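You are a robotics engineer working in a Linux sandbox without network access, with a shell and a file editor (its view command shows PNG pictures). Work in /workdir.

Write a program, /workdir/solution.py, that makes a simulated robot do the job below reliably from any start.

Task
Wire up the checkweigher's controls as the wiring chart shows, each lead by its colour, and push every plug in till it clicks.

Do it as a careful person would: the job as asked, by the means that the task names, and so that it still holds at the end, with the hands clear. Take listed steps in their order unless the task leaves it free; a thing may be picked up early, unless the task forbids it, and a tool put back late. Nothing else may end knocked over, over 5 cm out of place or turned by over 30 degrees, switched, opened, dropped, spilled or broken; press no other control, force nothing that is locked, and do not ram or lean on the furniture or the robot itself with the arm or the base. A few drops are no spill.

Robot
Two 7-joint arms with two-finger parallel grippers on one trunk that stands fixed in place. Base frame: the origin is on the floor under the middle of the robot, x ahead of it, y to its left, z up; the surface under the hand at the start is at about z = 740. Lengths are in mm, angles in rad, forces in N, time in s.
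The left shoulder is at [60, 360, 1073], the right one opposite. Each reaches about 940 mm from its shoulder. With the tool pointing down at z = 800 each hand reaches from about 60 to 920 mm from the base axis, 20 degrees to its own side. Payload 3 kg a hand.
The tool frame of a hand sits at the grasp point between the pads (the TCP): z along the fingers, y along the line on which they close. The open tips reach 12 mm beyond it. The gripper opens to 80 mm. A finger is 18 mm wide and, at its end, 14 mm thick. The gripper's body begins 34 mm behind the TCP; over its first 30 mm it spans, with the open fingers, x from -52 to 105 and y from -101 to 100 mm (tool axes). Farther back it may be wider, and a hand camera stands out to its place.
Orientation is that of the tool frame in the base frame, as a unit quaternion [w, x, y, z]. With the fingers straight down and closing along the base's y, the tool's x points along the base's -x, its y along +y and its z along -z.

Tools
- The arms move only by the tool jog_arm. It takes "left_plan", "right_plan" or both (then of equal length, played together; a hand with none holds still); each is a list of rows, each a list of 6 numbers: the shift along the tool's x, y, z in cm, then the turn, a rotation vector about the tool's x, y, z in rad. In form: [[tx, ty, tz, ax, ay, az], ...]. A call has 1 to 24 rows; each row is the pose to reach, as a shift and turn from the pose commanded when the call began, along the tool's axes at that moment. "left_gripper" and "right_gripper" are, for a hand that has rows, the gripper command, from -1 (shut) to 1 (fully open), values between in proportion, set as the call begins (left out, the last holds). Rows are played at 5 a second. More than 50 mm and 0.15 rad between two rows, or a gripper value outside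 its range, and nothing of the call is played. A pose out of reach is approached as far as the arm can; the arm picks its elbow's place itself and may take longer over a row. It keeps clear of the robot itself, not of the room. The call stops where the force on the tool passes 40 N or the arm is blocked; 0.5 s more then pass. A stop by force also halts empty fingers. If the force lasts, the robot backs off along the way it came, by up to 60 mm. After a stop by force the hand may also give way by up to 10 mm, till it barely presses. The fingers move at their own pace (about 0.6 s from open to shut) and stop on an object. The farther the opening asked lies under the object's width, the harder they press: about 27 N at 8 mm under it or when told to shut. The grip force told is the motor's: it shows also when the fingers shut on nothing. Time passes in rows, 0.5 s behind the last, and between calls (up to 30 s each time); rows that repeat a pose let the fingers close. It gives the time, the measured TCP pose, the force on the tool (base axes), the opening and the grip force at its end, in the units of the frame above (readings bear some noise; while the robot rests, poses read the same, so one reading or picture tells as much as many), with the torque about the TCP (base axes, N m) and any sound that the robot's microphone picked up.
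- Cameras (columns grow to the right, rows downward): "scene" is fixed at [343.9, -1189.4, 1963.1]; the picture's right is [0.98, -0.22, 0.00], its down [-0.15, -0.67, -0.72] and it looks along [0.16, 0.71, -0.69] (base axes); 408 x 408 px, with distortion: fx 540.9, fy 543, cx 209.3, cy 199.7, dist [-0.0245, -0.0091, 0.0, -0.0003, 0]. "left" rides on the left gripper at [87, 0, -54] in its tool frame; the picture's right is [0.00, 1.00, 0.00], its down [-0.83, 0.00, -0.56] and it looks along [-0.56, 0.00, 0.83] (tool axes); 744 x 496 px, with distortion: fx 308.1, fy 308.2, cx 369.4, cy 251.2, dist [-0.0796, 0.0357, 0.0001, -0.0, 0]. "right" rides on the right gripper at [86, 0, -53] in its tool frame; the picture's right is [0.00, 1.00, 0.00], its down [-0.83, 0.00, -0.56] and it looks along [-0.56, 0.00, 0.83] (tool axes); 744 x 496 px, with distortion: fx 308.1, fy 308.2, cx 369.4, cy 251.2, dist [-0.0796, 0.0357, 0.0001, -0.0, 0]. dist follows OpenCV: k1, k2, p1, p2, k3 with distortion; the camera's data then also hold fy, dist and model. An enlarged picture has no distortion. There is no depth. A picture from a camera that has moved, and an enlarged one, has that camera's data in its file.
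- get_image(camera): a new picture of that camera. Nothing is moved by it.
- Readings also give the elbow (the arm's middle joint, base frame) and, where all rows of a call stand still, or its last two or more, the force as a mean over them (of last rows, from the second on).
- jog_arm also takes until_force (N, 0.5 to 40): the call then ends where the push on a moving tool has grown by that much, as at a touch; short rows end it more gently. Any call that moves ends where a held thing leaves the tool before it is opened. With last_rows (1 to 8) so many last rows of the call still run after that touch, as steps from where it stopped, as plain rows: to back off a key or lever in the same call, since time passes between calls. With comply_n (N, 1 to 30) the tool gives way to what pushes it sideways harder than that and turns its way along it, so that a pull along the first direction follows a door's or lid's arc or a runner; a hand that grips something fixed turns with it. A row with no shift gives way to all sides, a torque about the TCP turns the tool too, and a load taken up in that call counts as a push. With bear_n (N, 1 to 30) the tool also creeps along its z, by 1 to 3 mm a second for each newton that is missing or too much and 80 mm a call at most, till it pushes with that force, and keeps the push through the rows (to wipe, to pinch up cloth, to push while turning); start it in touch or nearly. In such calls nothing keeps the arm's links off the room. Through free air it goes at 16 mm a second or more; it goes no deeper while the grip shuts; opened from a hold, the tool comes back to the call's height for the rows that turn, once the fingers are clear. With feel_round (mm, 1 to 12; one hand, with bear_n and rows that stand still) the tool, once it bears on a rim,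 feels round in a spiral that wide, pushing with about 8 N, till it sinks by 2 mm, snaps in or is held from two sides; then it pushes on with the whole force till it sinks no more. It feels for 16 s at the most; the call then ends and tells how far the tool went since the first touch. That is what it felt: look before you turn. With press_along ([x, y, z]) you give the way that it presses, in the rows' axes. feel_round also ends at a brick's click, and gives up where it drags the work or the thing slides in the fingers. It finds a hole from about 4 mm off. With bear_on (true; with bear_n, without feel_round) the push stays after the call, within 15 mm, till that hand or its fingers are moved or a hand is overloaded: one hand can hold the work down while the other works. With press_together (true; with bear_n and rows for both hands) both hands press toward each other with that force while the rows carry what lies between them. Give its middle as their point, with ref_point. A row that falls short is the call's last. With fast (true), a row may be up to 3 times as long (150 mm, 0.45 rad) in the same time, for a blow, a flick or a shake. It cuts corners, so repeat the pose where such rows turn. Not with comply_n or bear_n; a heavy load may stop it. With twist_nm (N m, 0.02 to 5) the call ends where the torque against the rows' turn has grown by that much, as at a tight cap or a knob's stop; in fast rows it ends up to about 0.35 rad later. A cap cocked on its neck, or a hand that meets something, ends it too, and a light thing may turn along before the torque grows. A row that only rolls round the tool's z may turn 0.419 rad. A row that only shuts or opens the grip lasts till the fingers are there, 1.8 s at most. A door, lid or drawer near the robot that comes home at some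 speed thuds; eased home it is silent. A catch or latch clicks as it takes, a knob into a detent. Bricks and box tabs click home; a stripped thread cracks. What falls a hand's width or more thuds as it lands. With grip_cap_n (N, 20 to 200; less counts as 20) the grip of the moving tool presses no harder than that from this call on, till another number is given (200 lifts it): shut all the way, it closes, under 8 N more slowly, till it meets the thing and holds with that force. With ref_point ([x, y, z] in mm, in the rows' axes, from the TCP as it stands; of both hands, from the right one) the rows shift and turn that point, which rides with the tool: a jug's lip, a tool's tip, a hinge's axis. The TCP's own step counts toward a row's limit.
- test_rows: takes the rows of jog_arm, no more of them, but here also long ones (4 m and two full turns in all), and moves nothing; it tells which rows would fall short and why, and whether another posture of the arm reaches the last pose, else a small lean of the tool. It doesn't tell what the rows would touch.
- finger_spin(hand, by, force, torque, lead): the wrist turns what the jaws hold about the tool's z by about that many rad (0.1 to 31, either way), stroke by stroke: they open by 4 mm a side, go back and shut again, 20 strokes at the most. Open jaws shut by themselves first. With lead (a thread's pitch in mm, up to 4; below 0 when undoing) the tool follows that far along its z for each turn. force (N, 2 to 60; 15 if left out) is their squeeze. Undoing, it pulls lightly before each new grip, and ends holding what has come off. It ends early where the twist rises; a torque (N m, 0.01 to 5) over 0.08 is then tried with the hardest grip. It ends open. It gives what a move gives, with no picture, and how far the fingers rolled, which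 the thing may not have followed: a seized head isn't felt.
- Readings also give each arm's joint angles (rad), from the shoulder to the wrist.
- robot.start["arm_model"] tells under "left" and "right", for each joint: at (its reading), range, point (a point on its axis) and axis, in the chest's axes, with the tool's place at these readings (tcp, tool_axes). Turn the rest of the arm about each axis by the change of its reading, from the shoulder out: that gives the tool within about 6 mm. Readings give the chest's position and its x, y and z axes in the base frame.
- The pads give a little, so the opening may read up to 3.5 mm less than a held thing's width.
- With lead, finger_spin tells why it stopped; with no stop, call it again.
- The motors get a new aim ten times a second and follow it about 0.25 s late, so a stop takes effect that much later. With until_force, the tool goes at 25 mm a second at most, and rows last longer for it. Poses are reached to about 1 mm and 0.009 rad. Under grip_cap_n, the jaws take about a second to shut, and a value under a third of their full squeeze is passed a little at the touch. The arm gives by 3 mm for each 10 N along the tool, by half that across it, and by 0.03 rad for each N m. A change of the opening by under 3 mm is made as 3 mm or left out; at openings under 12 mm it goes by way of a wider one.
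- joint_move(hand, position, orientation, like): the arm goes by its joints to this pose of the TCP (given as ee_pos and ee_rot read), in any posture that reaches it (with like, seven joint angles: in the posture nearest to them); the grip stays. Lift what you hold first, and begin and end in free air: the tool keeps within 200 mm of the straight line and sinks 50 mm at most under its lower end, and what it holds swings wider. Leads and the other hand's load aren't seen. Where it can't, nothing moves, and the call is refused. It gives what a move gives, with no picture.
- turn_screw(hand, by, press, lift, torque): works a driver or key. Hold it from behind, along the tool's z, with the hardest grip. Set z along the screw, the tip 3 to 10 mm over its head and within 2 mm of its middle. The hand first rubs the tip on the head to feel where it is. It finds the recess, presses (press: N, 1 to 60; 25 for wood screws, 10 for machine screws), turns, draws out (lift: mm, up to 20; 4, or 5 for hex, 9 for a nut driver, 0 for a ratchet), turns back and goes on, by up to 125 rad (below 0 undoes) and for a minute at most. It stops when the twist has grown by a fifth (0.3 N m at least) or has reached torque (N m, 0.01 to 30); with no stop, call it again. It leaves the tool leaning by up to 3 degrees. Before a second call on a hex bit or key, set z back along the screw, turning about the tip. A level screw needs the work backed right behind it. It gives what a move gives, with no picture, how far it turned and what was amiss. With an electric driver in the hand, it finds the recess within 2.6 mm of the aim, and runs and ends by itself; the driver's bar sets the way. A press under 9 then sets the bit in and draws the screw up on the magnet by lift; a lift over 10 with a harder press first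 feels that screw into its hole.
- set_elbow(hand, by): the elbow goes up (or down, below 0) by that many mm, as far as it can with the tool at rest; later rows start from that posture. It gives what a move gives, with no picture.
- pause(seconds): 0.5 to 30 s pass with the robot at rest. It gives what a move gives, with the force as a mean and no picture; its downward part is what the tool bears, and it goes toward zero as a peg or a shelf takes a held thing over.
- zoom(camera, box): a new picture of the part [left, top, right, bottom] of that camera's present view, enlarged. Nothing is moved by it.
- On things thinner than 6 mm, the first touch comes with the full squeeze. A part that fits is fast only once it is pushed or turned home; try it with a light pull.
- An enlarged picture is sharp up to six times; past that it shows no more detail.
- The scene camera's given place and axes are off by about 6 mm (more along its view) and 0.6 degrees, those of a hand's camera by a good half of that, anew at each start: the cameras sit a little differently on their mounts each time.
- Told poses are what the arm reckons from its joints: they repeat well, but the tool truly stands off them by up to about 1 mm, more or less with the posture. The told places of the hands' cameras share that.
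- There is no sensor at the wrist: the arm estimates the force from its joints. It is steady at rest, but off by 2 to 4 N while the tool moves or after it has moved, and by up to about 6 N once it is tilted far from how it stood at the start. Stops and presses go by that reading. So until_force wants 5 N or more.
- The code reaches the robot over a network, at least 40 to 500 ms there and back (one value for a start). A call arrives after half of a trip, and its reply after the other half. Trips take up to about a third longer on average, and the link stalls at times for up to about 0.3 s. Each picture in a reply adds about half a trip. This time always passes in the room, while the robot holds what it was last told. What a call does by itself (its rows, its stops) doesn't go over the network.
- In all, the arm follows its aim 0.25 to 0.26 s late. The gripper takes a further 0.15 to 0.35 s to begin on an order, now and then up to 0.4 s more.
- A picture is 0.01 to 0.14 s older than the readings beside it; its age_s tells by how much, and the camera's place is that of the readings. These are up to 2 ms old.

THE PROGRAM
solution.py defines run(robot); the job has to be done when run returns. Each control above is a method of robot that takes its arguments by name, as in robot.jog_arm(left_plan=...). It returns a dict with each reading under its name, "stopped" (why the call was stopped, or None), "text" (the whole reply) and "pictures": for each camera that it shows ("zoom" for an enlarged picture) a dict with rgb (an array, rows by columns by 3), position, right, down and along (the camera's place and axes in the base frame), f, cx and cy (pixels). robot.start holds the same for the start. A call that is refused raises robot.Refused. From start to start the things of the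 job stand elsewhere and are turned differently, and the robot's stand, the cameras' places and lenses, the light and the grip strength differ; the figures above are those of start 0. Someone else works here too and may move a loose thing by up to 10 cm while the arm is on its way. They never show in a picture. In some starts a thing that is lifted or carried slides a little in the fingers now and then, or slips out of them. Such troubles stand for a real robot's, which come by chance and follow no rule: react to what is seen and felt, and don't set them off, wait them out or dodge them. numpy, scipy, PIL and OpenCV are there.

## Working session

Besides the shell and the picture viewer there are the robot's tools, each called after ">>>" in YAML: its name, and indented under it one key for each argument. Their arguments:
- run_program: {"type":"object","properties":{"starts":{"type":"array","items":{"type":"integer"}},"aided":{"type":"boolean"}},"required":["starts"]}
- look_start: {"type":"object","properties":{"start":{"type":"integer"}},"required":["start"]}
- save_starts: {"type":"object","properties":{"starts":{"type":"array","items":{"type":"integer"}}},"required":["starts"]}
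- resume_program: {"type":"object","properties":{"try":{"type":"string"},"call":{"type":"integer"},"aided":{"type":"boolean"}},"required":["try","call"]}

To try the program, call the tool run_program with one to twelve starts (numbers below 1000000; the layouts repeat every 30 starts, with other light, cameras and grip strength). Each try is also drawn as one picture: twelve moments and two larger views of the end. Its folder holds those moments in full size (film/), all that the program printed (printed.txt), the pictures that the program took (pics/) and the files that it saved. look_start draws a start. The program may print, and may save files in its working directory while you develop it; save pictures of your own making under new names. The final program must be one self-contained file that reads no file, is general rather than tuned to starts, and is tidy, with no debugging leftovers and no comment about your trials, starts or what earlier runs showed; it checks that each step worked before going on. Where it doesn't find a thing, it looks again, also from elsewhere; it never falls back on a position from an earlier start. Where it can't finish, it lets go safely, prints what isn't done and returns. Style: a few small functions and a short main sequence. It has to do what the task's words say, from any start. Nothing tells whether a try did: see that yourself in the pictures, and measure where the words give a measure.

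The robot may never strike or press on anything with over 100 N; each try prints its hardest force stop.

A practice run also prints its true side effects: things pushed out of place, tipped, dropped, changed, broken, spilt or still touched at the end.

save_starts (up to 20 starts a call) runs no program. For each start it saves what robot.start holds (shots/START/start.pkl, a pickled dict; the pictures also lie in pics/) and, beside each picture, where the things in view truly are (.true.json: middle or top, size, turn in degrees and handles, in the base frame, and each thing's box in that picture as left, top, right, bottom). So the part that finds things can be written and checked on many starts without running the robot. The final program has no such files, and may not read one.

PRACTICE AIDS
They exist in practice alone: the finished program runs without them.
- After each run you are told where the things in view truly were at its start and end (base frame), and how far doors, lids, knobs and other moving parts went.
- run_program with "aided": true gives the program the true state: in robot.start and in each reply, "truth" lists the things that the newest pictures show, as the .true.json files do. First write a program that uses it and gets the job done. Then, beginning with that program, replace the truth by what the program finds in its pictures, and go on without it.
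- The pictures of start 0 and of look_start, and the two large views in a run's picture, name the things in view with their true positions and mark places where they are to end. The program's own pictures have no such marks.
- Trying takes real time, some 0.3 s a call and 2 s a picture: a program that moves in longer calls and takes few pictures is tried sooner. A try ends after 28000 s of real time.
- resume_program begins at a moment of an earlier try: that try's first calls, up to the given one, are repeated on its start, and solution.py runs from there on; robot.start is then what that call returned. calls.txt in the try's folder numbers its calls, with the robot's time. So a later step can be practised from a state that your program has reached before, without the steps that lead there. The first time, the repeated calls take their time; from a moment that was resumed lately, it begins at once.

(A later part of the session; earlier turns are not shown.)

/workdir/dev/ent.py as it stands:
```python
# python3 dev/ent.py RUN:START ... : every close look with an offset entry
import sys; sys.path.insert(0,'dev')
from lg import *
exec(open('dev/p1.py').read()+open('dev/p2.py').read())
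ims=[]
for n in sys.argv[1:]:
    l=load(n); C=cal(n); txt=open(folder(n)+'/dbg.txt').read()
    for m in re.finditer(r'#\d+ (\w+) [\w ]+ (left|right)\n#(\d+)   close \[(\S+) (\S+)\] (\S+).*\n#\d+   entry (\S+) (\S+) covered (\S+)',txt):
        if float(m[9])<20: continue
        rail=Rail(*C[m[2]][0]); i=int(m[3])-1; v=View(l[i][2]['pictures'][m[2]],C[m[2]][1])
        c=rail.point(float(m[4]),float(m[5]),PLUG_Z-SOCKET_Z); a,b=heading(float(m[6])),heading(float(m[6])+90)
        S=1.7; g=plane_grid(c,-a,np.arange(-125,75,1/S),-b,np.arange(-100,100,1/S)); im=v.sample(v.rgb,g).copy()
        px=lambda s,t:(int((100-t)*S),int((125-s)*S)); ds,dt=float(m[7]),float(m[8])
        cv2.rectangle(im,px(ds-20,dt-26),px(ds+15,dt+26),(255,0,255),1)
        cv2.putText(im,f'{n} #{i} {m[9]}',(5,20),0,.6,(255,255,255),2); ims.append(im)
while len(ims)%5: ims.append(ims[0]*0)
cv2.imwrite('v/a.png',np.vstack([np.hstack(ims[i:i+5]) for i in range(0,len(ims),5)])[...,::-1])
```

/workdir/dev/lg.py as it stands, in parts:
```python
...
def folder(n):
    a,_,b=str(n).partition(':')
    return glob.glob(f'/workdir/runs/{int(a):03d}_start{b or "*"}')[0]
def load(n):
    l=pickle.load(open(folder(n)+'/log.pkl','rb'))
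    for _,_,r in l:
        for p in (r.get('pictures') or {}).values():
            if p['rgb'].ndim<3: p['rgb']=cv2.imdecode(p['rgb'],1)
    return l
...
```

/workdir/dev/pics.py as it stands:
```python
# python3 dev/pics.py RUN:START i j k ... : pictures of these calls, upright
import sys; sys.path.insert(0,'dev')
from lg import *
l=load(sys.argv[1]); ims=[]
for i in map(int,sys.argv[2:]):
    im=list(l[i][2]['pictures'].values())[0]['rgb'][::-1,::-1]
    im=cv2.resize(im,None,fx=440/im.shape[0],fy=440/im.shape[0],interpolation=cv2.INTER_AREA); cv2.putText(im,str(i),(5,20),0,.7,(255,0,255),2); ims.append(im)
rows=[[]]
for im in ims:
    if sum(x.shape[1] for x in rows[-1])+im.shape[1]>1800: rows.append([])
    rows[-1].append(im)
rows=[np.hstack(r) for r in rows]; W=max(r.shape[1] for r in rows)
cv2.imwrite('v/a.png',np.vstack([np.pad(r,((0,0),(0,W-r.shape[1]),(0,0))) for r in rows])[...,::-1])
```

```bash
cd /workdir; python3 - <<'E'
import sys; sys.path.insert(0,'dev')
from lg import *
import pickle
for s in (1,2,3,4,5,7,8,9,10,11):
    l=pickle.load(open(folder(f'12:{s}')+'/log.pkl','rb'))
    print('=====',s,len(l))
    for i,(n,kw,r) in enumerate(l):
        if n!='jog_arm': continue
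        side='left' if 'left_plan' in kw else 'right'
        j=np.array(r[side+'_joint angles']); rng=np.array(l[0][2]['arm_model'][side]['range'])
        m=np.minimum(j-rng[:,0],rng[:,1]-j)
        if m.min()<0.2 and not (s==4 and i>257): print(i,side,r[side+'_ee_pos'],j,m.argmin()+1,round(m.min(),2),'OOR' if 'out of reach' in r['text'] else '')
E
```

```text
===== 1 265
74 left [542.2, 62.8, 760.5] [ 0.105  0.66   0.374  2.122 -1.686  0.354  1.918] 7 0.16 
75 left [542.2, 62.6, 755.8] [ 0.108  0.672  0.37   2.114 -1.7    0.356  1.932] 7 0.14 
76 left [542.3, 62.6, 755.8] [ 0.108  0.674  0.37   2.114 -1.7    0.356  1.932] 7 0.14 
77 left [520.5, 64.3, 776.0] [ 0.105  0.586  0.387  2.201 -1.682  0.353  1.948] 7 0.13 
93 left [596.4, 156.6, 779.5] [ 0.023  0.599  0.319  2.129 -1.41   0.449  1.991] 7 0.09 
94 left [596.9, 156.9, 760.2] [ 0.042  0.648  0.295  2.101 -1.459  0.442  2.037] 7 0.04 
95 left [596.8, 156.8, 755.7] [ 0.045  0.658  0.291  2.094 -1.471  0.44   2.047] 7 0.03 
96 left [596.7, 156.9, 755.7] [ 0.045  0.658  0.291  2.094 -1.471  0.44   2.047] 7 0.03 
97 left [576.0, 147.3, 775.5] [ 0.302  0.553  0.058  2.178 -1.325  0.34   2.023] 7 0.05 
98 left [576.4, 147.7, 817.8] [ 0.265  0.443  0.103  2.236 -1.197  0.374  1.887] 7 0.19 
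115 left [619.7, 225.1, 760.6] [ 0.154  0.628  0.009  2.101 -1.463  0.215  1.934] 7 0.14 
116 left [619.8, 225.0, 755.5] [ 0.159  0.642  0.003  2.093 -1.48   0.213  1.953] 7 0.12 
117 left [619.8, 225.1, 755.4] [ 0.159  0.642  0.003  2.093 -1.48   0.213  1.953] 7 0.12 
118 left [599.0, 217.7, 775.2] [ 0.175  0.559  0.01   2.176 -1.473  0.223  1.965] 7 0.11 
134 left [592.9, 291.9, 780.6] [ 0.403  0.52  -0.253  2.248 -0.902  0.363  2.068] 7 0.01 
135 left [593.0, 290.9, 760.8] [ 0.475  0.583 -0.325  2.234 -0.866  0.309  2.068] 7 0.01 
136 left [593.2, 291.3, 755.4] [ 0.55   0.613 -0.394  2.236 -0.789  0.271  2.023] 7 0.05 
137 left [593.2, 291.1, 755.5] [ 0.55   0.613 -0.394  2.236 -0.789  0.271  2.025] 7 0.05 
138 left [581.5, 273.0, 775.1] [ 0.738  0.574 -0.52   2.3   -0.595  0.265  1.906] 7 0.17 
157 right [545.9, -215.9, 779.8] [-0.072  0.52   0.215  2.248 -2.066  0.113  2.026] 7 0.05 
===== 2 275
73 left [594.5, 38.3, 779.4] [ 0.237  0.691  0.323  1.96  -1.257  0.532  1.909] 7 0.17 
74 left [594.5, 38.5, 760.6] [ 0.255  0.733  0.3    1.937 -1.29   0.518  1.944] 7 0.13 
75 left [594.6, 38.6, 756.0] [ 0.258  0.744  0.295  1.932 -1.299  0.515  1.951] 7 0.13 
76 left [594.6, 38.6, 756.2] [ 0.265  0.744  0.291  1.93  -1.304  0.522  1.958] 7 0.12 
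77 left [573.7, 31.1, 775.5] [ 0.276  0.672  0.311  2.    -1.279  0.534  1.972] 7 0.1 
78 left [573.8, 31.6, 817.2] [ 0.215  0.581  0.384  2.046 -1.203  0.572  1.894] 7 0.18 
134 left [592.0, 264.9, 763.1] [ 0.773  0.771 -0.745  2.262 -1.089 -0.382  1.491] 6 0.19 
135 left [591.6, 265.3, 758.1] [ 0.782  0.792 -0.75   2.26  -1.068 -0.396  1.482] 6 0.18 
136 left [591.6, 265.3, 758.2] [ 0.782  0.792 -0.75   2.26  -1.068 -0.396  1.482] 6 0.18 
137 left [569.4, 263.3, 778.0] [ 0.841  0.703 -0.787  2.375 -1.005 -0.384  1.395] 6 0.19 
157 left [554.1, 203.6, 777.7] [ 0.717  0.635 -0.578  2.396 -0.925 -0.419  0.939] 6 0.16 
176 right [575.4, -218.0, 780.2] [ 0.148  0.557 -0.024  2.15  -1.991  0.007  2.04 ] 7 0.04 
180 right [552.9, -219.5, 776.2] [-0.342  0.578  0.469  2.265 -2.002  0.237  1.887] 7 0.19 
===== 3 269
73 left [538.2, 5.4, 780.2] [ 0.433  0.628  0.241  2.033 -1.147  0.572  2.066] 7 0.01 
74 left [538.0, 4.9, 760.8] [ 0.559  0.66   0.103  2.019 -1.101  0.501  2.065] 7 0.01 
75 left [538.2, 5.1, 756.3] [ 0.586  0.67   0.072  2.016 -1.089  0.485  2.065] 7 0.01 
76 left [538.3, 5.2, 756.3] [ 0.586  0.67   0.072  2.016 -1.089  0.485  2.065] 7 0.01 
77 left [517.7, -4.5, 776.0] [ 0.702  0.6   -0.005  2.077 -0.991  0.471  2.033] 7 0.04 
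78 left [517.9, -3.8, 817.7] [ 0.677  0.499  0.028  2.121 -0.923  0.52   1.953] 7 0.12 
95 right [583.6, -141.9, 779.7] [ 0.506  0.564 -0.084  2.136 -0.944  0.456  2.077] 7 -0.0 
96 right [592.6, -149.9, 760.6] [ 0.644  0.632 -0.246  2.121 -0.833  0.365  2.009] 7 0.07 
97 right [591.7, -149.2, 759.7] [ 0.689  0.639 -0.286  2.124 -0.791  0.351  1.984] 7 0.09 
98 right [592.4, -149.5, 760.2] [ 0.688  0.639 -0.288  2.124 -0.791  0.349  1.984] 7 0.09 
===== 4 367
73 left [533.1, 64.4, 779.9] [ 0.131  0.585  0.363  2.18  -1.597  0.365  1.923] 7 0.15 
74 left [532.9, 64.9, 760.7] [ 0.145  0.635  0.347  2.15  -1.66   0.367  1.977] 7 0.1 
75 left [533.1, 65.0, 756.2] [ 0.148  0.648  0.344  2.142 -1.674  0.368  1.991] 7 0.09 
76 left [533.1, 65.0, 756.1] [ 0.148  0.648  0.344  2.142 -1.674  0.368  1.991] 7 0.09 
77 left [510.9, 65.6, 775.5] [ 0.148  0.564  0.361  2.225 -1.653  0.367  2.005] 7 0.07 
93 left [546.8, 162.0, 779.9] [ 0.546  0.496 -0.204  2.286 -1.293  0.223  2.061] 7 0.02 
94 left [547.2, 161.9, 761.0] [ 0.757  0.583 -0.415  2.272 -1.216  0.112  2.061] 7 0.02 
95 left [546.4, 162.1, 756.0] [ 0.796  0.607 -0.454  2.269 -1.201  0.086  2.066] 7 0.01 
96 left [546.4, 162.1, 755.9] [ 0.796  0.607 -0.454  2.269 -1.203  0.087  2.066] 7 0.01 
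97 left [526.6, 153.1, 775.9] [ 0.969  0.553 -0.578  2.365 -1.037  0.066  1.957] 7 0.12 
114 left [547.3, 296.5, 780.0] [ 0.867  0.696 -0.846  2.489 -0.881 -0.449  1.293] 6 0.13 
115 left [547.1, 296.4, 760.5] [ 0.85   0.761 -0.808  2.477 -0.796 -0.485  1.248] 6 0.09 
116 left [547.0, 296.3, 755.7] [ 0.85   0.78  -0.803  2.471 -0.784 -0.497  1.248] 6 0.08 
117 left [547.0, 296.3, 755.6] [ 0.85   0.78  -0.803  2.471 -0.784 -0.497  1.248] 6 0.08 
118 left [525.3, 293.9, 776.1] [ 0.906  0.682 -0.834  2.578 -0.726 -0.478  1.162] 6 0.1 
138 left [560.7, 200.7, 775.0] [ 0.962  0.723 -0.785  2.347 -1.021 -0.377  1.468] 6 0.2 
157 right [481.1, -56.1, 779.8] [ 0.443  0.522  0.049  2.217 -1.97   0.082  2.07 ] 7 0.01 
170 right [561.0, -108.8, 778.9] [ 0.047  0.59   0.344  2.169 -1.604  0.337  1.899] 7 0.18 
171 right [532.0, -107.1, 757.7] [ 0.079  0.609  0.335  2.203 -1.74   0.351  2.061] 7 0.02 
172 right [532.1, -106.9, 755.8] [ 0.045  0.62   0.368  2.201 -1.751  0.37   2.059] 7 0.02 
173 right [532.0, -107.0, 755.8] [ 0.047  0.62   0.368  2.203 -1.751  0.368  2.059] 7 0.02 
174 right [538.7, -107.8, 774.6] [ 0.033  0.574  0.377  2.217 -1.672  0.356  1.981] 7 0.1 
225 right [555.1, -383.5, 755.3] [-0.663  0.682  0.628  2.51   0.464 -0.379 -0.995] 6 0.2 
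226 right [554.6, -384.0, 755.1] [-0.674  0.691  0.635  2.513  0.452 -0.394 -0.995] 6 0.18 
249 right [603.8, -105.6, 817.5] [ 0.405  0.749  0.274  1.719  2.169 -0.51  -1.74 ] 6 0.07 
251 right [623.0, -105.0, 786.7] [ 0.391  0.855  0.279  1.621  2.129 -0.508 -1.738] 6 0.07 
252 right [624.8, -104.3, 787.3] [ 0.386  0.86   0.286  1.609  2.131 -0.515 -1.747] 6 0.06 
253 right [637.5, -103.9, 787.4] [ 0.333  0.913  0.344  1.518  2.143 -0.572 -1.819] 6 0.0 
254 right [637.4, -104.0, 787.2] [ 0.361  0.899  0.304  1.529  2.175 -0.545 -1.829] 6 0.03 
255 right [638.5, -104.2, 787.2] [ 0.358  0.902  0.305  1.525  2.175 -0.546 -1.833] 6 0.03 
256 right [630.6, -104.1, 841.9] [ 0.386  0.777  0.257  1.559  2.349 -0.574 -1.979] 6 0.0 
257 right [628.8, -172.7, 851.4] [ 0.36   0.719  0.044  1.555  2.864 -0.572 -2.541] 5 -0.0 OOR
===== 5 260
===== 7 269
77 left [575.7, 6.5, 775.7] [ 0.398  0.682  0.209  1.962 -1.199  0.471  1.89 ] 7 0.19 
93 left [570.1, 100.3, 779.9] [ 0.255  0.576  0.166  2.143 -1.414  0.326  1.915] 7 0.16 
94 left [569.8, 100.4, 761.3] [ 0.271  0.625  0.147  2.112 -1.47   0.318  1.972] 7 0.1 
95 left [569.8, 100.4, 755.7] [ 0.276  0.639  0.141  2.103 -1.485  0.314  1.988] 7 0.09 
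96 left [569.9, 100.4, 755.8] [ 0.276  0.639  0.141  2.103 -1.485  0.316  1.988] 7 0.09 
97 left [547.8, 95.6, 776.4] [ 0.286  0.555  0.159  2.187 -1.463  0.326  1.995] 7 0.08 
114 left [536.5, 214.3, 780.5] [ 0.791  0.499 -0.517  2.389 -1.093  0.126  2.046] 7 0.03 
115 left [536.5, 214.7, 760.3] [ 0.864  0.588 -0.586  2.368 -1.068  0.058  2.07 ] 7 0.01 
116 left [536.6, 215.4, 755.8] [ 0.939  0.628 -0.649  2.386 -0.935  0.009  1.976] 7 0.1 
117 left [536.2, 214.6, 755.7] [ 0.941  0.628 -0.651  2.386 -0.935  0.009  1.979] 7 0.1 
190 right [596.1, -194.6, 760.9] [ 0.016  0.632  0.175  2.117 -1.751  0.185  1.895] 7 0.18 
191 right [596.6, -194.8, 755.6] [ 0.016  0.646  0.175  2.107 -1.77   0.187  1.915] 7 0.16 
192 right [596.5, -194.9, 755.5] [ 0.016  0.646  0.175  2.107 -1.772  0.187  1.915] 7 0.16 
193 right [574.2, -193.2, 774.9] [ 0.016  0.56   0.185  2.196 -1.775  0.188  1.937] 7 0.14 
210 right [566.2, -385.8, 780.4] [-0.49   0.52   0.298  2.271 -2.011  0.169  1.991] 7 0.09 
211 right [566.4, -385.2, 760.7] [-0.66   0.613  0.466  2.26  -2.058  0.272  1.963] 7 0.11 
212 right [566.4, -385.2, 756.4] [-0.752  0.653  0.557  2.267 -2.061  0.328  1.923] 7 0.15 
213 right [566.4, -385.5, 756.0] [-0.752  0.654  0.555  2.265 -2.061  0.326  1.923] 7 0.15 
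214 right [544.8, -379.8, 776.0] [-0.901  0.607  0.698  2.367 -2.049  0.374  1.892] 7 0.18 
===== 8 290
102 left [612.8, 202.9, 759.8] [-0.086  0.658  0.291  2.098 -1.616  0.325  1.901] 7 0.18 
103 left [612.9, 202.8, 755.6] [-0.082  0.668  0.288  2.091 -1.63   0.325  1.915] 7 0.16 
104 left [612.8, 202.8, 755.6] [-0.082  0.668  0.288  2.091 -1.63   0.325  1.915] 7 0.16 
105 left [591.8, 198.0, 775.6] [-0.08   0.585  0.302  2.176 -1.616  0.323  1.932] 7 0.14 
165 right [494.7, -33.6, 781.7] [ 0.487  0.538  0.044  2.197 -1.695  0.138  1.95 ] 7 0.13 
199 right [541.7, -93.8, 781.6] [ 0.456  0.524  0.035  2.208 -1.215  0.38   2.061] 7 0.02 
200 right [568.4, -129.6, 762.0] [ 0.682  0.606 -0.29   2.189 -1.075  0.192  1.946] 7 0.13 
201 right [568.8, -129.1, 759.7] [ 0.686  0.613 -0.291  2.183 -1.075  0.19   1.95 ] 7 0.13 
202 right [568.6, -129.5, 759.5] [ 0.686  0.614 -0.293  2.183 -1.077  0.19   1.951] 7 0.13 
203 right [568.7, -128.9, 759.4] [ 0.686  0.614 -0.291  2.183 -1.075  0.192  1.95 ] 7 0.13 
211 right [584.8, -179.0, 779.3] [ 0.733  0.576 -0.353  2.185 -0.648  0.407  2.004] 7 0.07 
212 right [585.6, -179.1, 759.9] [ 0.853  0.658 -0.463  2.18  -0.497  0.335  1.918] 7 0.16 
===== 9 303
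93 left [604.6, 204.2, 779.3] [-0.049  0.581  0.274  2.155 -1.517  0.353  1.929] 7 0.15 
94 left [604.7, 204.3, 760.2] [-0.033  0.634  0.255  2.124 -1.576  0.351  1.984] 7 0.09 
95 left [604.9, 204.1, 755.5] [-0.03   0.646  0.251  2.115 -1.59   0.351  1.997] 7 0.08 
96 left [605.0, 204.1, 755.4] [-0.03   0.646  0.251  2.115 -1.59   0.351  1.997] 7 0.08 
97 left [583.4, 197.2, 775.7] [-0.023  0.56   0.267  2.199 -1.567  0.354  2.007] 7 0.07 
114 left [571.4, 334.0, 779.8] [-0.281  0.499  0.23   2.288 -1.796  0.248  2.073] 7 0.0 
115 left [571.6, 334.3, 760.7] [-0.508  0.595  0.459  2.271 -1.883  0.374  2.075] 7 0.0 
116 left [572.1, 333.7, 755.7] [-0.539  0.62   0.49   2.265 -1.901  0.396  2.077] 7 -0.0 
117 left [572.1, 333.8, 755.8] [-0.539  0.62   0.49   2.265 -1.902  0.396  2.077] 7 -0.0 
118 left [551.5, 325.2, 775.0] [-0.733  0.597  0.698  2.361 -1.895  0.485  2.044] 7 0.03 
119 left [552.0, 325.0, 817.8] [-0.768  0.456  0.74   2.416 -1.73   0.421  1.929] 7 0.15 
157 right [580.5, -169.7, 779.8] [ 0.358  0.532 -0.021  2.197 -1.19   0.36   2.037] 7 0.04 
158 right [581.2, -166.5, 757.4] [ 0.475  0.599 -0.138  2.166 -1.168  0.297  2.059] 7 0.02 
159 right [581.4, -166.8, 755.6] [ 0.476  0.604 -0.14   2.164 -1.171  0.295  2.066] 7 0.01 
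160 right [581.4, -166.7, 755.6] [ 0.476  0.604 -0.14   2.164 -1.171  0.295  2.066] 7 0.01 
161 right [561.1, -157.8, 775.3] [ 0.613  0.534 -0.241  2.246 -1.075  0.274  2.025] 7 0.05 
162 right [561.3, -157.6, 817.5] [ 0.579  0.414 -0.197  2.297 -0.988  0.339  1.909] 7 0.17 
166 right [561.0, -172.5, 777.8] [ 0.428  0.553 -0.197  2.18  -1.792  0.016  2.066] 7 0.01 
167 right [561.6, -172.6, 758.6] [ 0.145  0.595  0.099  2.166 -1.873  0.154  2.056] 7 0.02 
168 right [561.5, -172.5, 759.6] [ 0.145  0.592  0.098  2.168 -1.868  0.152  2.051] 7 0.03 
184 right [549.1, -189.2, 779.6] [ 0.646  0.496 -0.326  2.318 -1.117  0.232  2.066] 7 0.01 
194 right [539.0, -191.9, 762.1] [ 0.967  0.696 -0.686  2.461 -0.644 -0.377  1.148] 6 0.2 
195 right [539.0, -191.8, 762.0] [ 0.967  0.696 -0.686  2.461 -0.642 -0.377  1.148] 6 0.2 
===== 10 292
93 left [635.2, 204.7, 780.1] [-0.038  0.632  0.293  2.063 -1.342  0.461  1.934] 7 0.14 
94 left [635.1, 204.1, 760.7] [-0.017  0.677  0.269  2.035 -1.384  0.45   1.976] 7 0.1 
95 left [635.3, 204.4, 756.2] [-0.014  0.689  0.264  2.028 -1.395  0.447  1.986] 7 0.09 
96 left [635.3, 204.4, 756.1] [-0.014  0.689  0.264  2.028 -1.396  0.447  1.986] 7 0.09 
97 left [616.5, 193.4, 775.5] [-0.005  0.614  0.283  2.101 -1.368  0.457  1.997] 7 0.08 
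98 left [616.2, 193.5, 818.1] [-0.038  0.508  0.326  2.155 -1.25   0.476  1.887] 7 0.19 
140 left [643.4, 159.9, 817.7] [ 0.843  0.881 -0.808  1.772 -1.806 -0.571  2.082] 7 -0.01 OOR
141 left [643.2, 160.7, 817.7] [ 0.84   0.878 -0.805  1.777 -1.801 -0.567  2.073] 7 0.0 
143 left [589.6, 238.1, 757.1] [ 0.826  0.808 -0.75   2.251 -1.056 -0.422  1.466] 6 0.15 
144 left [589.4, 238.1, 757.0] [ 0.826  0.806 -0.75   2.251 -1.056 -0.422  1.466] 6 0.15 
===== 11 616
73 left [500.0, 36.0, 780.4] [ 0.131  0.583  0.414  2.208 -1.721  0.328  1.897] 7 0.18 
74 left [499.6, 35.8, 761.0] [ 0.141  0.637  0.403  2.176 -1.787  0.339  1.955] 7 0.12 
75 left [499.7, 36.1, 755.9] [ 0.143  0.649  0.401  2.169 -1.805  0.342  1.969] 7 0.11 
76 left [499.6, 36.1, 755.8] [ 0.143  0.651  0.401  2.169 -1.805  0.342  1.969] 7 0.11 
77 left [477.6, 41.1, 775.4] [ 0.136  0.564  0.419  2.257 -1.792  0.335  1.991] 7 0.09 
93 left [532.7, 142.9, 779.5] [-0.026  0.534  0.346  2.265 -1.84   0.269  1.993] 7 0.08 
94 left [533.5, 145.3, 760.1] [-0.03   0.59   0.346  2.234 -1.916  0.284  2.054] 7 0.02 
95 left [533.1, 146.3, 755.4] [-0.031  0.602  0.346  2.229 -1.936  0.29   2.07 ] 7 0.01 
96 left [533.0, 146.3, 755.4] [-0.031  0.602  0.346  2.229 -1.936  0.29   2.07 ] 7 0.01 
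97 left [510.9, 144.1, 774.7] [-0.182  0.55   0.513  2.325 -1.916  0.356  2.037] 7 0.04 
98 left [510.8, 144.2, 817.3] [-0.197  0.414  0.529  2.388 -1.738  0.3    1.895] 7 0.18 
114 left [578.6, 242.0, 779.4] [ 0.232  0.501 -0.058  2.262 -1.377  0.264  2.066] 7 0.01 
115 left [579.2, 241.5, 760.6] [ 0.534  0.586 -0.365  2.246 -1.269  0.115  2.059] 7 0.02 
116 left [579.1, 241.2, 756.0] [ 0.571  0.607 -0.401  2.241 -1.257  0.093  2.065] 7 0.01 
117 left [579.0, 241.2, 755.5] [ 0.572  0.609 -0.401  2.239 -1.258  0.093  2.066] 7 0.01 
118 left [560.2, 229.6, 775.7] [ 0.726  0.546 -0.515  2.334 -1.129  0.075  1.986] 7 0.09 
134 left [525.3, 268.2, 779.8] [ 0.85   0.492 -0.632  2.466 -0.906  0.15   2.077] 7 -0.0 
135 left [524.9, 268.4, 760.4] [ 0.941  0.595 -0.698  2.468 -0.744  0.061  1.984] 7 0.09 
136 left [525.7, 268.1, 755.4] [ 0.977  0.628 -0.712  2.475 -0.623  0.035  1.899] 7 0.18 
137 left [525.4, 268.5, 755.4] [ 0.979  0.628 -0.714  2.477 -0.623  0.033  1.899] 7 0.18 
157 right [546.8, -93.1, 779.2] [ 0.487  0.538  0.012  2.187 -1.159  0.403  2.075] 7 0.0 
158 right [547.8, -89.9, 757.5] [ 0.654  0.604 -0.155  2.161 -1.089  0.321  2.068] 7 0.01 
159 right [548.0, -89.7, 755.5] [ 0.656  0.609 -0.157  2.159 -1.093  0.318  2.073] 7 0.0 
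160 right [548.0, -89.7, 755.5] [ 0.656  0.609 -0.157  2.159 -1.093  0.318  2.073] 7 0.0 
161 right [527.5, -83.0, 775.3] [ 0.826  0.545 -0.286  2.239 -0.965  0.29   2.011] 7 0.07 
162 right [527.8, -82.9, 817.3] [ 0.798  0.426 -0.25   2.285 -0.899  0.36   1.915] 7 0.16 
177 right [499.9, -132.4, 779.6] [ 1.023  0.494 -0.497  2.388 -0.771  0.283  2.073] 7 0.0 
178 right [499.6, -132.3, 760.8] [ 1.136  0.588 -0.59   2.388 -0.611  0.201  1.983] 7 0.09 
179 right [499.0, -132.6, 755.6] [ 1.187  0.621 -0.623  2.395 -0.511  0.173  1.915] 7 0.16 
180 right [499.0, -132.6, 755.5] [ 1.187  0.621 -0.623  2.395 -0.511  0.173  1.915] 7 0.16 
200 right [536.8, -162.7, 779.4] [ 0.846  0.559 -0.55   2.3   -1.407 -0.033  2.042] 7 0.03 
329 right [518.7, -263.3, 780.4] [ 1.058  0.627 -0.897  2.478 -1.161 -0.166  2.039] 7 0.04 
348 right [443.2, -85.9, 779.0] [ 1.213  0.559 -0.585  2.634 -0.318 -0.394  0.749] 6 0.18 
349 right [489.1, -96.1, 760.2] [ 1.038  0.646 -0.525  2.499 -0.447 -0.394  0.789] 6 0.18 
350 right [488.8, -96.2, 759.5] [ 1.038  0.649 -0.525  2.499 -0.443 -0.396  0.787] 6 0.18 
351 right [489.0, -96.7, 759.6] [ 1.04   0.649 -0.527  2.501 -0.443 -0.396  0.787] 6 0.18 
352 right [488.8, -95.9, 759.5] [ 1.044  0.649 -0.529  2.499 -0.44  -0.396  0.787] 6 0.18 
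499 right [515.9, -288.1, 776.6] [ 0.415  0.497 -0.22   2.674 -0.007 -0.442  0.25 ] 6 0.13 
500 right [516.2, -288.7, 758.7] [ 0.4    0.562 -0.206  2.648 -0.01  -0.478  0.258] 6 0.1 
501 right [516.2, -288.8, 758.7] [ 0.4    0.562 -0.206  2.648 -0.01  -0.478  0.258] 6 0.1 
```

```bash
cd /workdir; ls shots/4 shots/4/pics; python3 - <<'E'
import json,glob
for f in glob.glob('shots/4/pics/*scene*.true.json'):
    d=json.load(open(f))
    for t in (d if isinstance(d,list) else d.get('things',d)): print(t)
E
ls runs/012_start4 runs/012_start4/film
```

```text
shots/4:
pics
start.pkl

shots/4/pics:
000_left.json
000_left.png
000_left.true.json
000_right.json
000_right.png
000_right.true.json
000_scene.json
000_scene.png
000_scene.true.json
{'name': 'green lead', 'centre': [415.0, 108.0, 743.0], 'corners': [[343.0, 132.0, 742.0], [343.0, 78.0, 742.0], [515.0, 66.0, 747.0], [515.0, 150.0, 747.0]], 'top_z': 747.0, 'box': [135, 206, 176, 287]}
{'name': 'green plug', 'centre': [540.0, 150.0, 747.0], 'size': [15.0, 15.0, 50.0], 'yaw': -90.0, 'tilt': 90, 'foot_top_z': [740.0, 755.0], 'box': [132, 189, 139, 210]}
{'name': 'green plug', 'centre': [540.0, 66.0, 747.0], 'size': [15.0, 15.0, 50.0], 'yaw': -90.0, 'tilt': 90, 'foot_top_z': [740.0, 755.0], 'box': [168, 186, 174, 207]}
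{'name': 'yellow lead', 'centre': [438.0, 239.0, 743.0], 'corners': [[365.0, 263.0, 742.0], [375.0, 196.0, 742.0], [542.0, 212.0, 747.0], [530.0, 295.0, 747.0]], 'top_z': 747.0, 'box': [74, 201, 122, 280]}
{'name': 'yellow plug', 'centre': [555.0, 298.0, 747.0], 'size': [15.0, 15.0, 50.0], 'yaw': -82.0, 'tilt': 90, 'foot_top_z': [740.0, 755.0], 'box': [69, 188, 78, 208]}
{'name': 'yellow plug', 'centre': [567.0, 215.0, 747.0], 'size': [15.0, 15.0, 50.0], 'yaw': -82.0, 'tilt': 90, 'foot_top_z': [740.0, 755.0], 'box': [104, 181, 112, 201]}
{'name': 'red lead', 'centre': [396.0, -124.0, 744.0], 'corners': [[322.0, -107.0, 745.0], [326.0, -162.0, 742.0], [504.0, -141.0, 747.0], [483.0, -61.0, 747.0]], 'top_z': 747.0, 'box': [225, 204, 280, 286]}
{'name': 'red plug', 'centre': [507.0, -54.0, 747.0], 'size': [15.0, 15.0, 50.0], 'yaw': -75.0, 'tilt': 90, 'foot_top_z': [739.0, 756.0], 'box': [218, 196, 228, 216]}
{'name': 'red plug', 'centre': [528.0, -135.0, 747.0], 'size': [15.0, 15.0, 50.0], 'yaw': -75.0, 'tilt': 90, 'foot_top_z': [740.0, 755.0], 'box': [250, 185, 260, 205]}
{'name': 'blue lead', 'centre': [451.0, -46.0, 743.0], 'corners': [[372.0, -29.0, 742.0], [389.0, -85.0, 742.0], [550.0, -79.0, 747.0], [549.0, 7.0, 747.0]], 'top_z': 747.0, 'box': [194, 188, 244, 266]}
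{'name': 'blue plug', 'centre': [574.0, 10.0, 747.0], 'size': [15.0, 15.0, 50.0], 'yaw': -84.0, 'tilt': 90, 'foot_top_z': [740.0, 755.0], 'box': [189, 171, 198, 191]}
{'name': 'blue plug', 'centre': [574.0, -75.0, 747.0], 'size': [15.0, 15.0, 50.0], 'yaw': -81.0, 'tilt': 90, 'foot_top_z': [740.0, 755.0], 'box': [224, 168, 233, 188]}
{'name': 'black lead', 'centre': [430.0, -380.0, 743.0], 'corners': [[354.0, -380.0, 742.0], [371.0, -431.0, 742.0], [538.0, -388.0, 747.0], [512.0, -308.0, 747.0]], 'top_z': 747.0, 'box': [328, 182, 390, 260]}
{'name': 'black plug', 'centre': [535.0, -301.0, 747.0], 'size': [15.0, 15.0, 50.0], 'yaw': -72.0, 'tilt': 90, 'foot_top_z': [740.0, 755.0], 'box': [318, 176, 329, 196]}
{'name': 'black plug', 'centre': [561.0, -380.0, 747.0], 'size': [15.0, 15.0, 50.0], 'yaw': -72.0, 'tilt': 90, 'foot_top_z': [740.0, 755.0], 'box': [349, 163, 361, 183]}
{'name': 'wiring chart', 'centre': [884.0, 57.0, 873.0], 'size': [420.0, 193.0, 265.0], 'yaw': -92.0, 'tilt': 0, 'foot_top_z': [740.0, 1005.0], 'box': [54, -12, 255, 106]}
runs/012_start4:
calls.txt
dbg.txt
film
film.png
log.pkl
pics
printed.txt
solution.py

runs/012_start4/film:
00_0s.png
01_25s.png
02_54s.png
03_78s.png
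04_99s.png
05_126s.png
06_167s.png
07_210s.png
08_263s.png
09_330s.png
10_433s.png
11_524s.png
```

View /workdir/runs/012_start4/film.png

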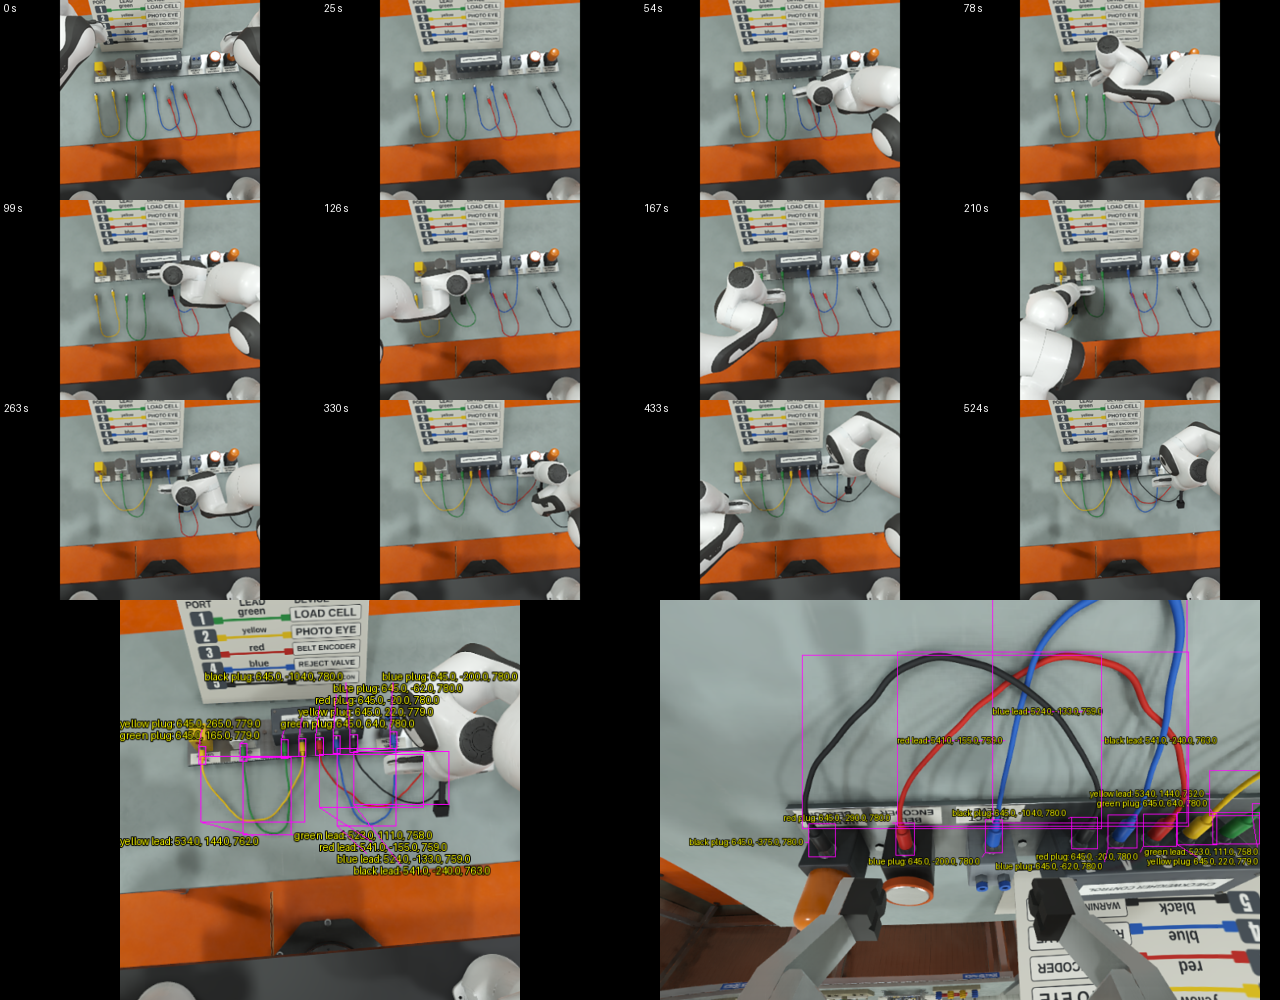

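```bash
cd /workdir; python3 dev/pics.py 12:4 2 4 6 8 10 14
```

```text
Traceback (most recent call last):
  File "/workdir/dev/pics.py", line 6, in <module>
    im=list(l[i][2]['pictures'].values())[0]['rgb'][::-1,::-1]
       ~~~~~~~~~~~~~~~~~~~~~~~~~~~~~~~~~~^^^
IndexError: list index out of range
```

```bash
cd /workdir; sed -n '55,175p' runs/012_start11/dbg.txt | cut -c1-200
```

```text
#153  seen red [-109.4 -69.0] -34.00 0.94 0.56
#153 red port 3 right
#156   close [-110.6 -71.8] -28.63 0.98 0.55
#156   entry 1 -3 covered 50.43 -> 22.34
#160   grasp [-0.3 -0.0 -0.2] 13.60 [0.6 0.2 0.8]
#164   held [-1.9 1.0 1.5] -4.69 0.62 13.60
#166   before [-4.3 0.2 0.3] [-0.8 0.4 -0.9]
#167   push [8.9 0.5 -0.3] [-20.2 -4.1 1.5] 13.60 heard: snap
#173  seen red [-158.9 -113.7] -42.59 0.98 0.58
#173 red belt encoder right
#176   close [-159.2 -114.6] -42.78 0.99 0.58
#176   entry 0 0 covered 0.00 -> 0.00
#180   grasp [-1.0 -0.5 -0.2] 13.40 [-0.5 1.3 1.3]
#184   held [1.3 1.1 -0.6] 1.76 0.62 13.40
#186   before [-3.0 0.2 0.2] [-0.7 0.4 -2.3]
#187   push [9.2 -0.1 -0.4] [-22.8 -2.3 4.2] 13.40 heard: snap
#193  seen black [-102.6 -248.8] -11.82 0.82 0.47
#196  seen black [-86.2 -166.5] -12.06 0.91 0.50
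#196 black port 5 right
#199   close [-86.3 -167.7] -12.16 0.86 0.58
#199   entry -40 16 covered 155.91 -> 11.58
#202    ! [] stopped in row 3 (right hand): the force on the tool changed by as much as was asked; the commanded pose now lies on the row's line, as far along as the tool got 
#203   grasp [-0.5 -0.4 3.6] 0.00 [-0.6 0.2 1.0]
#208  seen black [-101.8 -250.1] -8.87 0.79 0.46
#209  seen black [-55.5 -160.9] -6.64 0.77 0.42
#209 black port 5 right
#212   close [-57.1 -162.2] -9.21 0.87 0.57
#212   entry -27 3 covered 154.16 -> 22.44
#216   grasp [-0.5 0.0 -0.3] 13.60 [-1.6 1.2 3.0]
#220   held [0.5 1.3 1.3] 4.92 0.58 13.60
#222   before [-3.2 0.4 -0.1] [-0.8 0.0 -1.3]
#223   push [8.7 0.4 -3.3] [-22.1 -1.1 0.3] 13.40 
#224   push [11.9 0.8 -3.1] [-25.4 -3.2 1.9] 13.40 heard: snap
#230  seen black [-98.0 -250.4] -28.80 0.84 0.51
#230 black warning beacon right
#233   close [-106.8 -244.2] 143.77 0.59 0.40
#236  seen black [-97.9 -250.5] -28.75 0.88 0.50
#236 black warning beacon right
#239   close [-107.0 -244.0] 143.65 0.57 0.40
#242  seen black [-98.0 -250.5] -28.81 0.86 0.49
#242 black warning beacon right
#245   close [-107.0 -243.7] 144.13 0.58 0.40
#248  seen black [-98.1 -250.2] -28.73 0.86 0.50
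#248 black warning beacon right
#251   close [-106.8 -244.2] 143.58 0.58 0.40
#254  seen black [-97.9 -250.2] -28.85 0.88 0.50
#254 black warning beacon right
#257   close [-106.7 -243.7] 143.79 0.56 0.40
#260  seen black [-97.9 -250.1] -28.94 0.85 0.50
#260 black warning beacon right
#263   close [-106.8 -244.0] 143.72 0.58 0.40
#265  check belt encoder [0.4 0.5 0.0] -0.49 0.49
#267  check reject valve [-0.1 -0.5 0.0] 2.49 0.45
#269  check port 5 [-2.4 0.3 0.0] -0.16 0.40
#278  check port 5 [-2.3 0.6 0.0] -0.53 0.40
#287  check port 5 [-1.9 0.7 0.0] -0.64 0.40
#296  check port 4 [-0.0 0.4 0.0] 0.16 0.47
#298  check port 3 [-0.2 0.4 0.0] 0.54 0.48
#300  check port 2 [-0.2 0.3 0.0] -0.20 0.52
#304  check port 1 [0.0 0.3 0.0] 0.01 0.44
#306  check load cell [-0.5 0.0 0.0] -0.09 0.46
#308  check photo eye [-1.0 -0.2 0.0] 0.67 0.48
#317  check photo eye [-0.5 -0.0 0.0] 0.76 0.49
#322  seen black [-98.0 -250.2] -29.01 0.84 0.50
#325  seen black [-132.8 -223.8] -32.19 0.26 0.33
#325 black warning beacon right
#328   close [-98.5 -251.5] -29.74 0.53 0.51
#328   entry -40 -15 covered 180.67 -> 18.72
#331    ! [] stopped in row 3 (right hand): the force on the tool changed by as much as was asked; the commanded pose now lies on the row's line, as far along as the tool got 
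#332   grasp [0.5 0.2 3.4] 0.00 [-1.5 1.3 3.1]
#339  seen black [-58.6 -260.7] -42.68 0.47 0.41
#344  seen black [-172.0 -76.2] 18.39 0.26 0.34
#344 black port 5 right
#347   close [-170.0 -75.4] 18.91 0.34 0.39
#347   entry -40 24 covered 321.21 -> 22.21
#350    ! [] stopped in row 3 (right hand): the force on the tool changed by as much as was asked; the commanded pose now lies on the row's line, as far along as the tool got 
#351   grasp [0.2 -1.8 3.9] 0.00 [0.6 -2.7 1.2]
#356  seen black [-75.3 -251.5] -32.63 0.58 0.40
#363  seen black [-185.6 -77.1] 21.74 0.26 0.37
#363 black port 5 right
#366   close [-184.2 -77.5] -156.98 0.37 0.36
#369  seen black [-73.0 -253.2] -32.81 0.58 0.40
#377 black warning beacon right
#380   close [-73.3 -254.2] -34.04 0.33 0.50
#380   entry -40 -23 covered 190.96 -> 20.51
#383    ! [] stopped in row 3 (right hand): the force on the tool changed by as much as was asked; the commanded pose now lies on the row's line, as far along as the tool got 
#384   grasp [-0.4 1.4 3.3] 0.00 [-0.4 1.6 2.3]
#387    ! ['heard: pop']  
#389  seen black [-52.8 -273.6] -45.43 0.71 0.40
#398  seen black [-145.5 -200.6] -30.75 0.29 0.38
#398 black warning beacon right
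#401   close [-53.3 -274.0] -46.45 0.71 0.52
#401   entry -40 22 covered 364.08 -> 17.79
#403    ! [] stopped in row 18 (right hand): the force on the tool changed by as much as was asked; the commanded pose now lies on the row's line, as far along as the tool got 
#403   grasp [-19.7 5.9 4.8] 38.90 [-1.2 1.2 -1.4]
#408  seen black [-54.6 -275.1] -42.81 0.69 0.41
#416 black warning beacon right
#419   close [-54.6 -275.6] -42.68 0.86 0.52
#419   entry -4 15 covered 350.25 -> 22.93
#421    ! [] stopped in row 9 (right hand): the force on the tool changed by as much as was asked; the commanded pose now lies on the row's line, as far along as the tool got 
#421   grasp [-3.5 1.6 13.5] 34.10 [-0.6 0.6 0.7]
#426  seen black [-54.7 -275.1] -42.81 0.68 0.42
#434 black warning beacon right
#437   close [-55.0 -275.8] -42.63 0.84 0.52
#437   entry -40 35 covered 355.64 -> 20.90
#440    ! [] stopped in row 3 (right hand): the force on the tool changed by as much as was asked; the commanded pose now lies on the row's line, as far along as the tool got 
#441   grasp [0.3 -0.6 3.6] 0.00 [-0.4 0.6 1.5]
#446  seen black [-48.8 -320.2] -59.66 0.57 0.41
#454 black warning beacon right
#457   close [-48.8 -320.7] -58.20 0.57 0.42
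#457   entry 0 0 covered 15.01 -> 15.01
#460    ! [] stopped in row 3 (right hand): the force on the tool changed by as much as was asked; the commanded pose now lies on the row's line, as far along as the tool got 
#461   grasp [-4.2 -2.8 7.1] 16.30 [-13.8 -3.7 12.8]
#465  check belt encoder [6.4 1.7 0.0] 3.42 0.24
#467  check reject valve [-0.6 0.0 0.0] 1.82 0.44
#469  check port 4 [-0.5 0.4 0.0] 0.28 0.45
#471  check port 3 [-0.4 0.7 0.0] 0.63 0.46
#473  check port 2 [-0.6 0.5 0.0] -0.25 0.51
#477  check port 1 [0.3 0.5 0.0] 0.14 0.43
#479  check load cell [-0.5 0.2 0.0] -0.15 0.47
#481  check photo eye [-0.4 -0.1 0.0] 0.60 0.49
```

```bash
cd /workdir; python3 dev/ent.py 12:4 12:7 12:8 12:11 12:3 12:9; python3 -c "
import cv2; print(cv2.imread('v/a.png').shape)"; for s in 1 2 3 4 5 7 8 9 10 11; do echo == $s; grep -A3 "entry" runs/012_start$s/dbg.txt | awk '/entry/{e=$0} /grasp/{ split(e,a," "); if (a[6]>20) print e, "|", $0}'; done
```

```text
(2380, 1700, 3)
== 1
#156   entry -41 -10 covered 153.86 -> 21.48 | #160   grasp [0.3 -0.6 0.9] 13.50 [-1.5 -0.6 4.7]
#176   entry 0 0 covered 21.75 -> 21.75 | #180   grasp [0.1 -0.3 0.5] 13.30 [-0.2 0.6 -1.1]
#217   entry -3 0 covered 93.34 -> 23.72 | #221   grasp [0.0 -0.2 -0.2] 13.30 [-1.6 0.7 -0.1]
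== 2
#92   entry -17 0 covered 129.62 -> 23.25 | #96   grasp [-0.5 0.4 5.5] 13.30 [0.3 -0.7 0.0]
#111   entry -13 0 covered 151.51 -> 24.21 | #115   grasp [0.5 0.5 -0.3] 13.30 [0.3 -1.0 0.8]
#152   entry -40 12 covered 152.09 -> 24.07 | #156   grasp [-0.5 0.2 1.7] 13.30 [0.4 -1.6 -1.2]
#175   entry -23 -3 covered 152.53 -> 23.68 | #179   grasp [-0.8 0.1 0.5] 13.30 [-0.7 -0.5 0.8]
== 3
#94   entry -12 0 covered 174.25 -> 24.43 | #98   grasp [0.4 0.3 4.5] 13.30 [-0.1 -1.0 0.3]
#160   entry -23 -3 covered 162.10 -> 23.96 | #164   grasp [0.6 -0.9 0.2] 13.40 [-0.1 -0.3 -1.0]
#221   entry -20 0 covered 168.52 -> 18.90 | #225   grasp [0.2 -0.5 0.5] 13.20 [1.1 0.0 -0.8]
== 4
#156   entry -40 34 covered 139.84 -> 17.79 | #160   grasp [1.3 -0.3 3.2] 0.00 [1.1 -1.2 3.3]
#169   entry 29 0 covered 337.30 -> 24.99 | #173   grasp [-0.2 0.2 0.1] 13.60 [0.6 -0.4 0.3]
#189   entry -40 14 covered 162.40 -> 25.01 | #193   grasp [-0.2 0.4 3.1] 0.00 [-0.7 -0.9 8.4]
#201   entry 18 -3 covered 147.68 -> 22.79 | #205   grasp [-0.3 -0.6 -0.1] 13.40 [0.2 -0.9 2.2]
== 5
#113   entry 0 2 covered 69.65 -> 19.33 | #117   grasp [0.2 0.3 0.0] 13.20 [-0.6 0.3 -1.7]
#156   entry -22 0 covered 159.34 -> 22.32 | #160   grasp [0.2 -0.2 -0.2] 13.20 [-0.4 -1.1 0.5]
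#178   entry -1 -2 covered 50.72 -> 22.57 | #182   grasp [0.3 -0.1 -0.1] 13.20 [-2.0 2.2 -0.2]
#221   entry -16 0 covered 162.67 -> 24.92 | #225   grasp [-0.1 -0.3 -0.1] 13.50 [0.2 -2.0 0.4]
== 7
#133   entry -40 -21 covered 110.32 -> 20.81 | #137   grasp [-0.7 -0.2 3.0] 0.00 [-2.4 0.5 1.7]
#145   entry -40 -3 covered 179.78 -> 22.38 | #149   grasp [0.2 0.8 -0.6] 13.50 [-4.1 2.2 0.6]
#230   entry -31 0 covered 261.74 -> 21.21 | #234   grasp [0.0 -0.4 -0.2] 13.30 [-1.0 0.4 -0.7]
== 8
#141   entry -40 0 covered 158.22 -> 23.39 | #145   grasp [-0.1 0.5 1.5] 13.50 [-1.3 -0.3 0.4]
#164   entry -44 23 covered 157.02 -> 23.17 | #168   grasp [-0.9 0.8 2.8] 3.30 [-1.1 -0.4 1.7]
#198   entry -40 21 covered 142.96 -> 19.48 | #202   grasp [-0.7 1.1 3.8] 0.00 [-1.8 0.1 1.6]
#210   entry 0 0 covered 25.49 -> 25.49 | #214   grasp [-0.4 -0.1 0.2] 13.50 [-2.5 0.2 2.3]
#251   entry -7 0 covered 282.81 -> 19.91 | #255   grasp [-0.1 -0.3 -0.3] 13.20 [-1.6 -0.1 3.4]
== 9
#133   entry 0 0 covered 23.25 -> 23.25 | #137   grasp [-0.0 -0.2 -0.7] 13.50 [1.3 0.5 0.3]
#156   entry 1 -3 covered 58.56 -> 24.53 | #160   grasp [0.3 -0.6 -0.1] 13.50 [-1.8 -1.3 -0.3]
#183   entry -40 -8 covered 610.37 -> 19.49 | #187   grasp [-0.1 -0.5 6.2] 12.90 [-2.6 -1.2 1.7]
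#223   entry -1 0 covered 34.78 -> 21.34 | #227   grasp [-0.7 0.3 0.0] 13.50 [-1.7 -1.5 -0.8]
== 10
#133   entry -35 0 covered 180.64 -> 20.86 | #137   grasp [-0.0 0.1 1.0] 13.80 [-1.8 1.4 1.0]
#151   entry -10 0 covered 113.58 -> 23.79 | #155   grasp [0.0 0.1 -0.2] 13.50 [-1.5 0.6 -0.1]
#174   entry 0 0 covered 24.05 -> 24.05 | #178   grasp [-1.5 0.1 -0.5] 13.80 [0.0 -0.2 2.4]
#235   entry -21 -2 covered 137.66 -> 24.69 | #239   grasp [-1.7 0.3 -0.1] 13.80 [-0.6 -0.2 2.4]
== 11
#92   entry 0 -3 covered 84.26 -> 20.22 | #96   grasp [-0.3 0.1 -0.3] 13.60 [0.8 -0.5 2.5]
#156   entry 1 -3 covered 50.43 -> 22.34 | #160   grasp [-0.3 -0.0 -0.2] 13.60 [0.6 0.2 0.8]
#199   entry -40 16 covered 155.91 -> 11.58 | #203   grasp [-0.5 -0.4 3.6] 0.00 [-0.6 0.2 1.0]
#212   entry -27 3 covered 154.16 -> 22.44 | #216   grasp [-0.5 0.0 -0.3] 13.60 [-1.6 1.2 3.0]
#328   entry -40 -15 covered 180.67 -> 18.72 | #332   grasp [0.5 0.2 3.4] 0.00 [-1.5 1.3 3.1]
#347   entry -40 24 covered 321.21 -> 22.21 | #351   grasp [0.2 -1.8 3.9] 0.00 [0.6 -2.7 1.2]
#380   entry -40 -23 covered 190.96 -> 20.51 | #384   grasp [-0.4 1.4 3.3] 0.00 [-0.4 1.6 2.3]
#401   entry -40 22 covered 364.08 -> 17.79 | #403   grasp [-19.7 5.9 4.8] 38.90 [-1.2 1.2 -1.4]
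#419   entry -4 15 covered 350.25 -> 22.93 | #421   grasp [-3.5 1.6 13.5] 34.10 [-0.6 0.6 0.7]
#437   entry -40 35 covered 355.64 -> 20.90 | #441   grasp [0.3 -0.6 3.6] 0.00 [-0.4 0.6 1.5]
#489   entry -40 -5 covered 219.88 -> 6.63 | #493   grasp [0.2 -0.4 3.2] 13.20 [-0.3 2.0 3.4]
#508   entry 0 -1 covered 42.08 -> 21.51 | #512   grasp [-0.4 0.2 0.4] 13.40 [-0.2 0.1 0.8]
```

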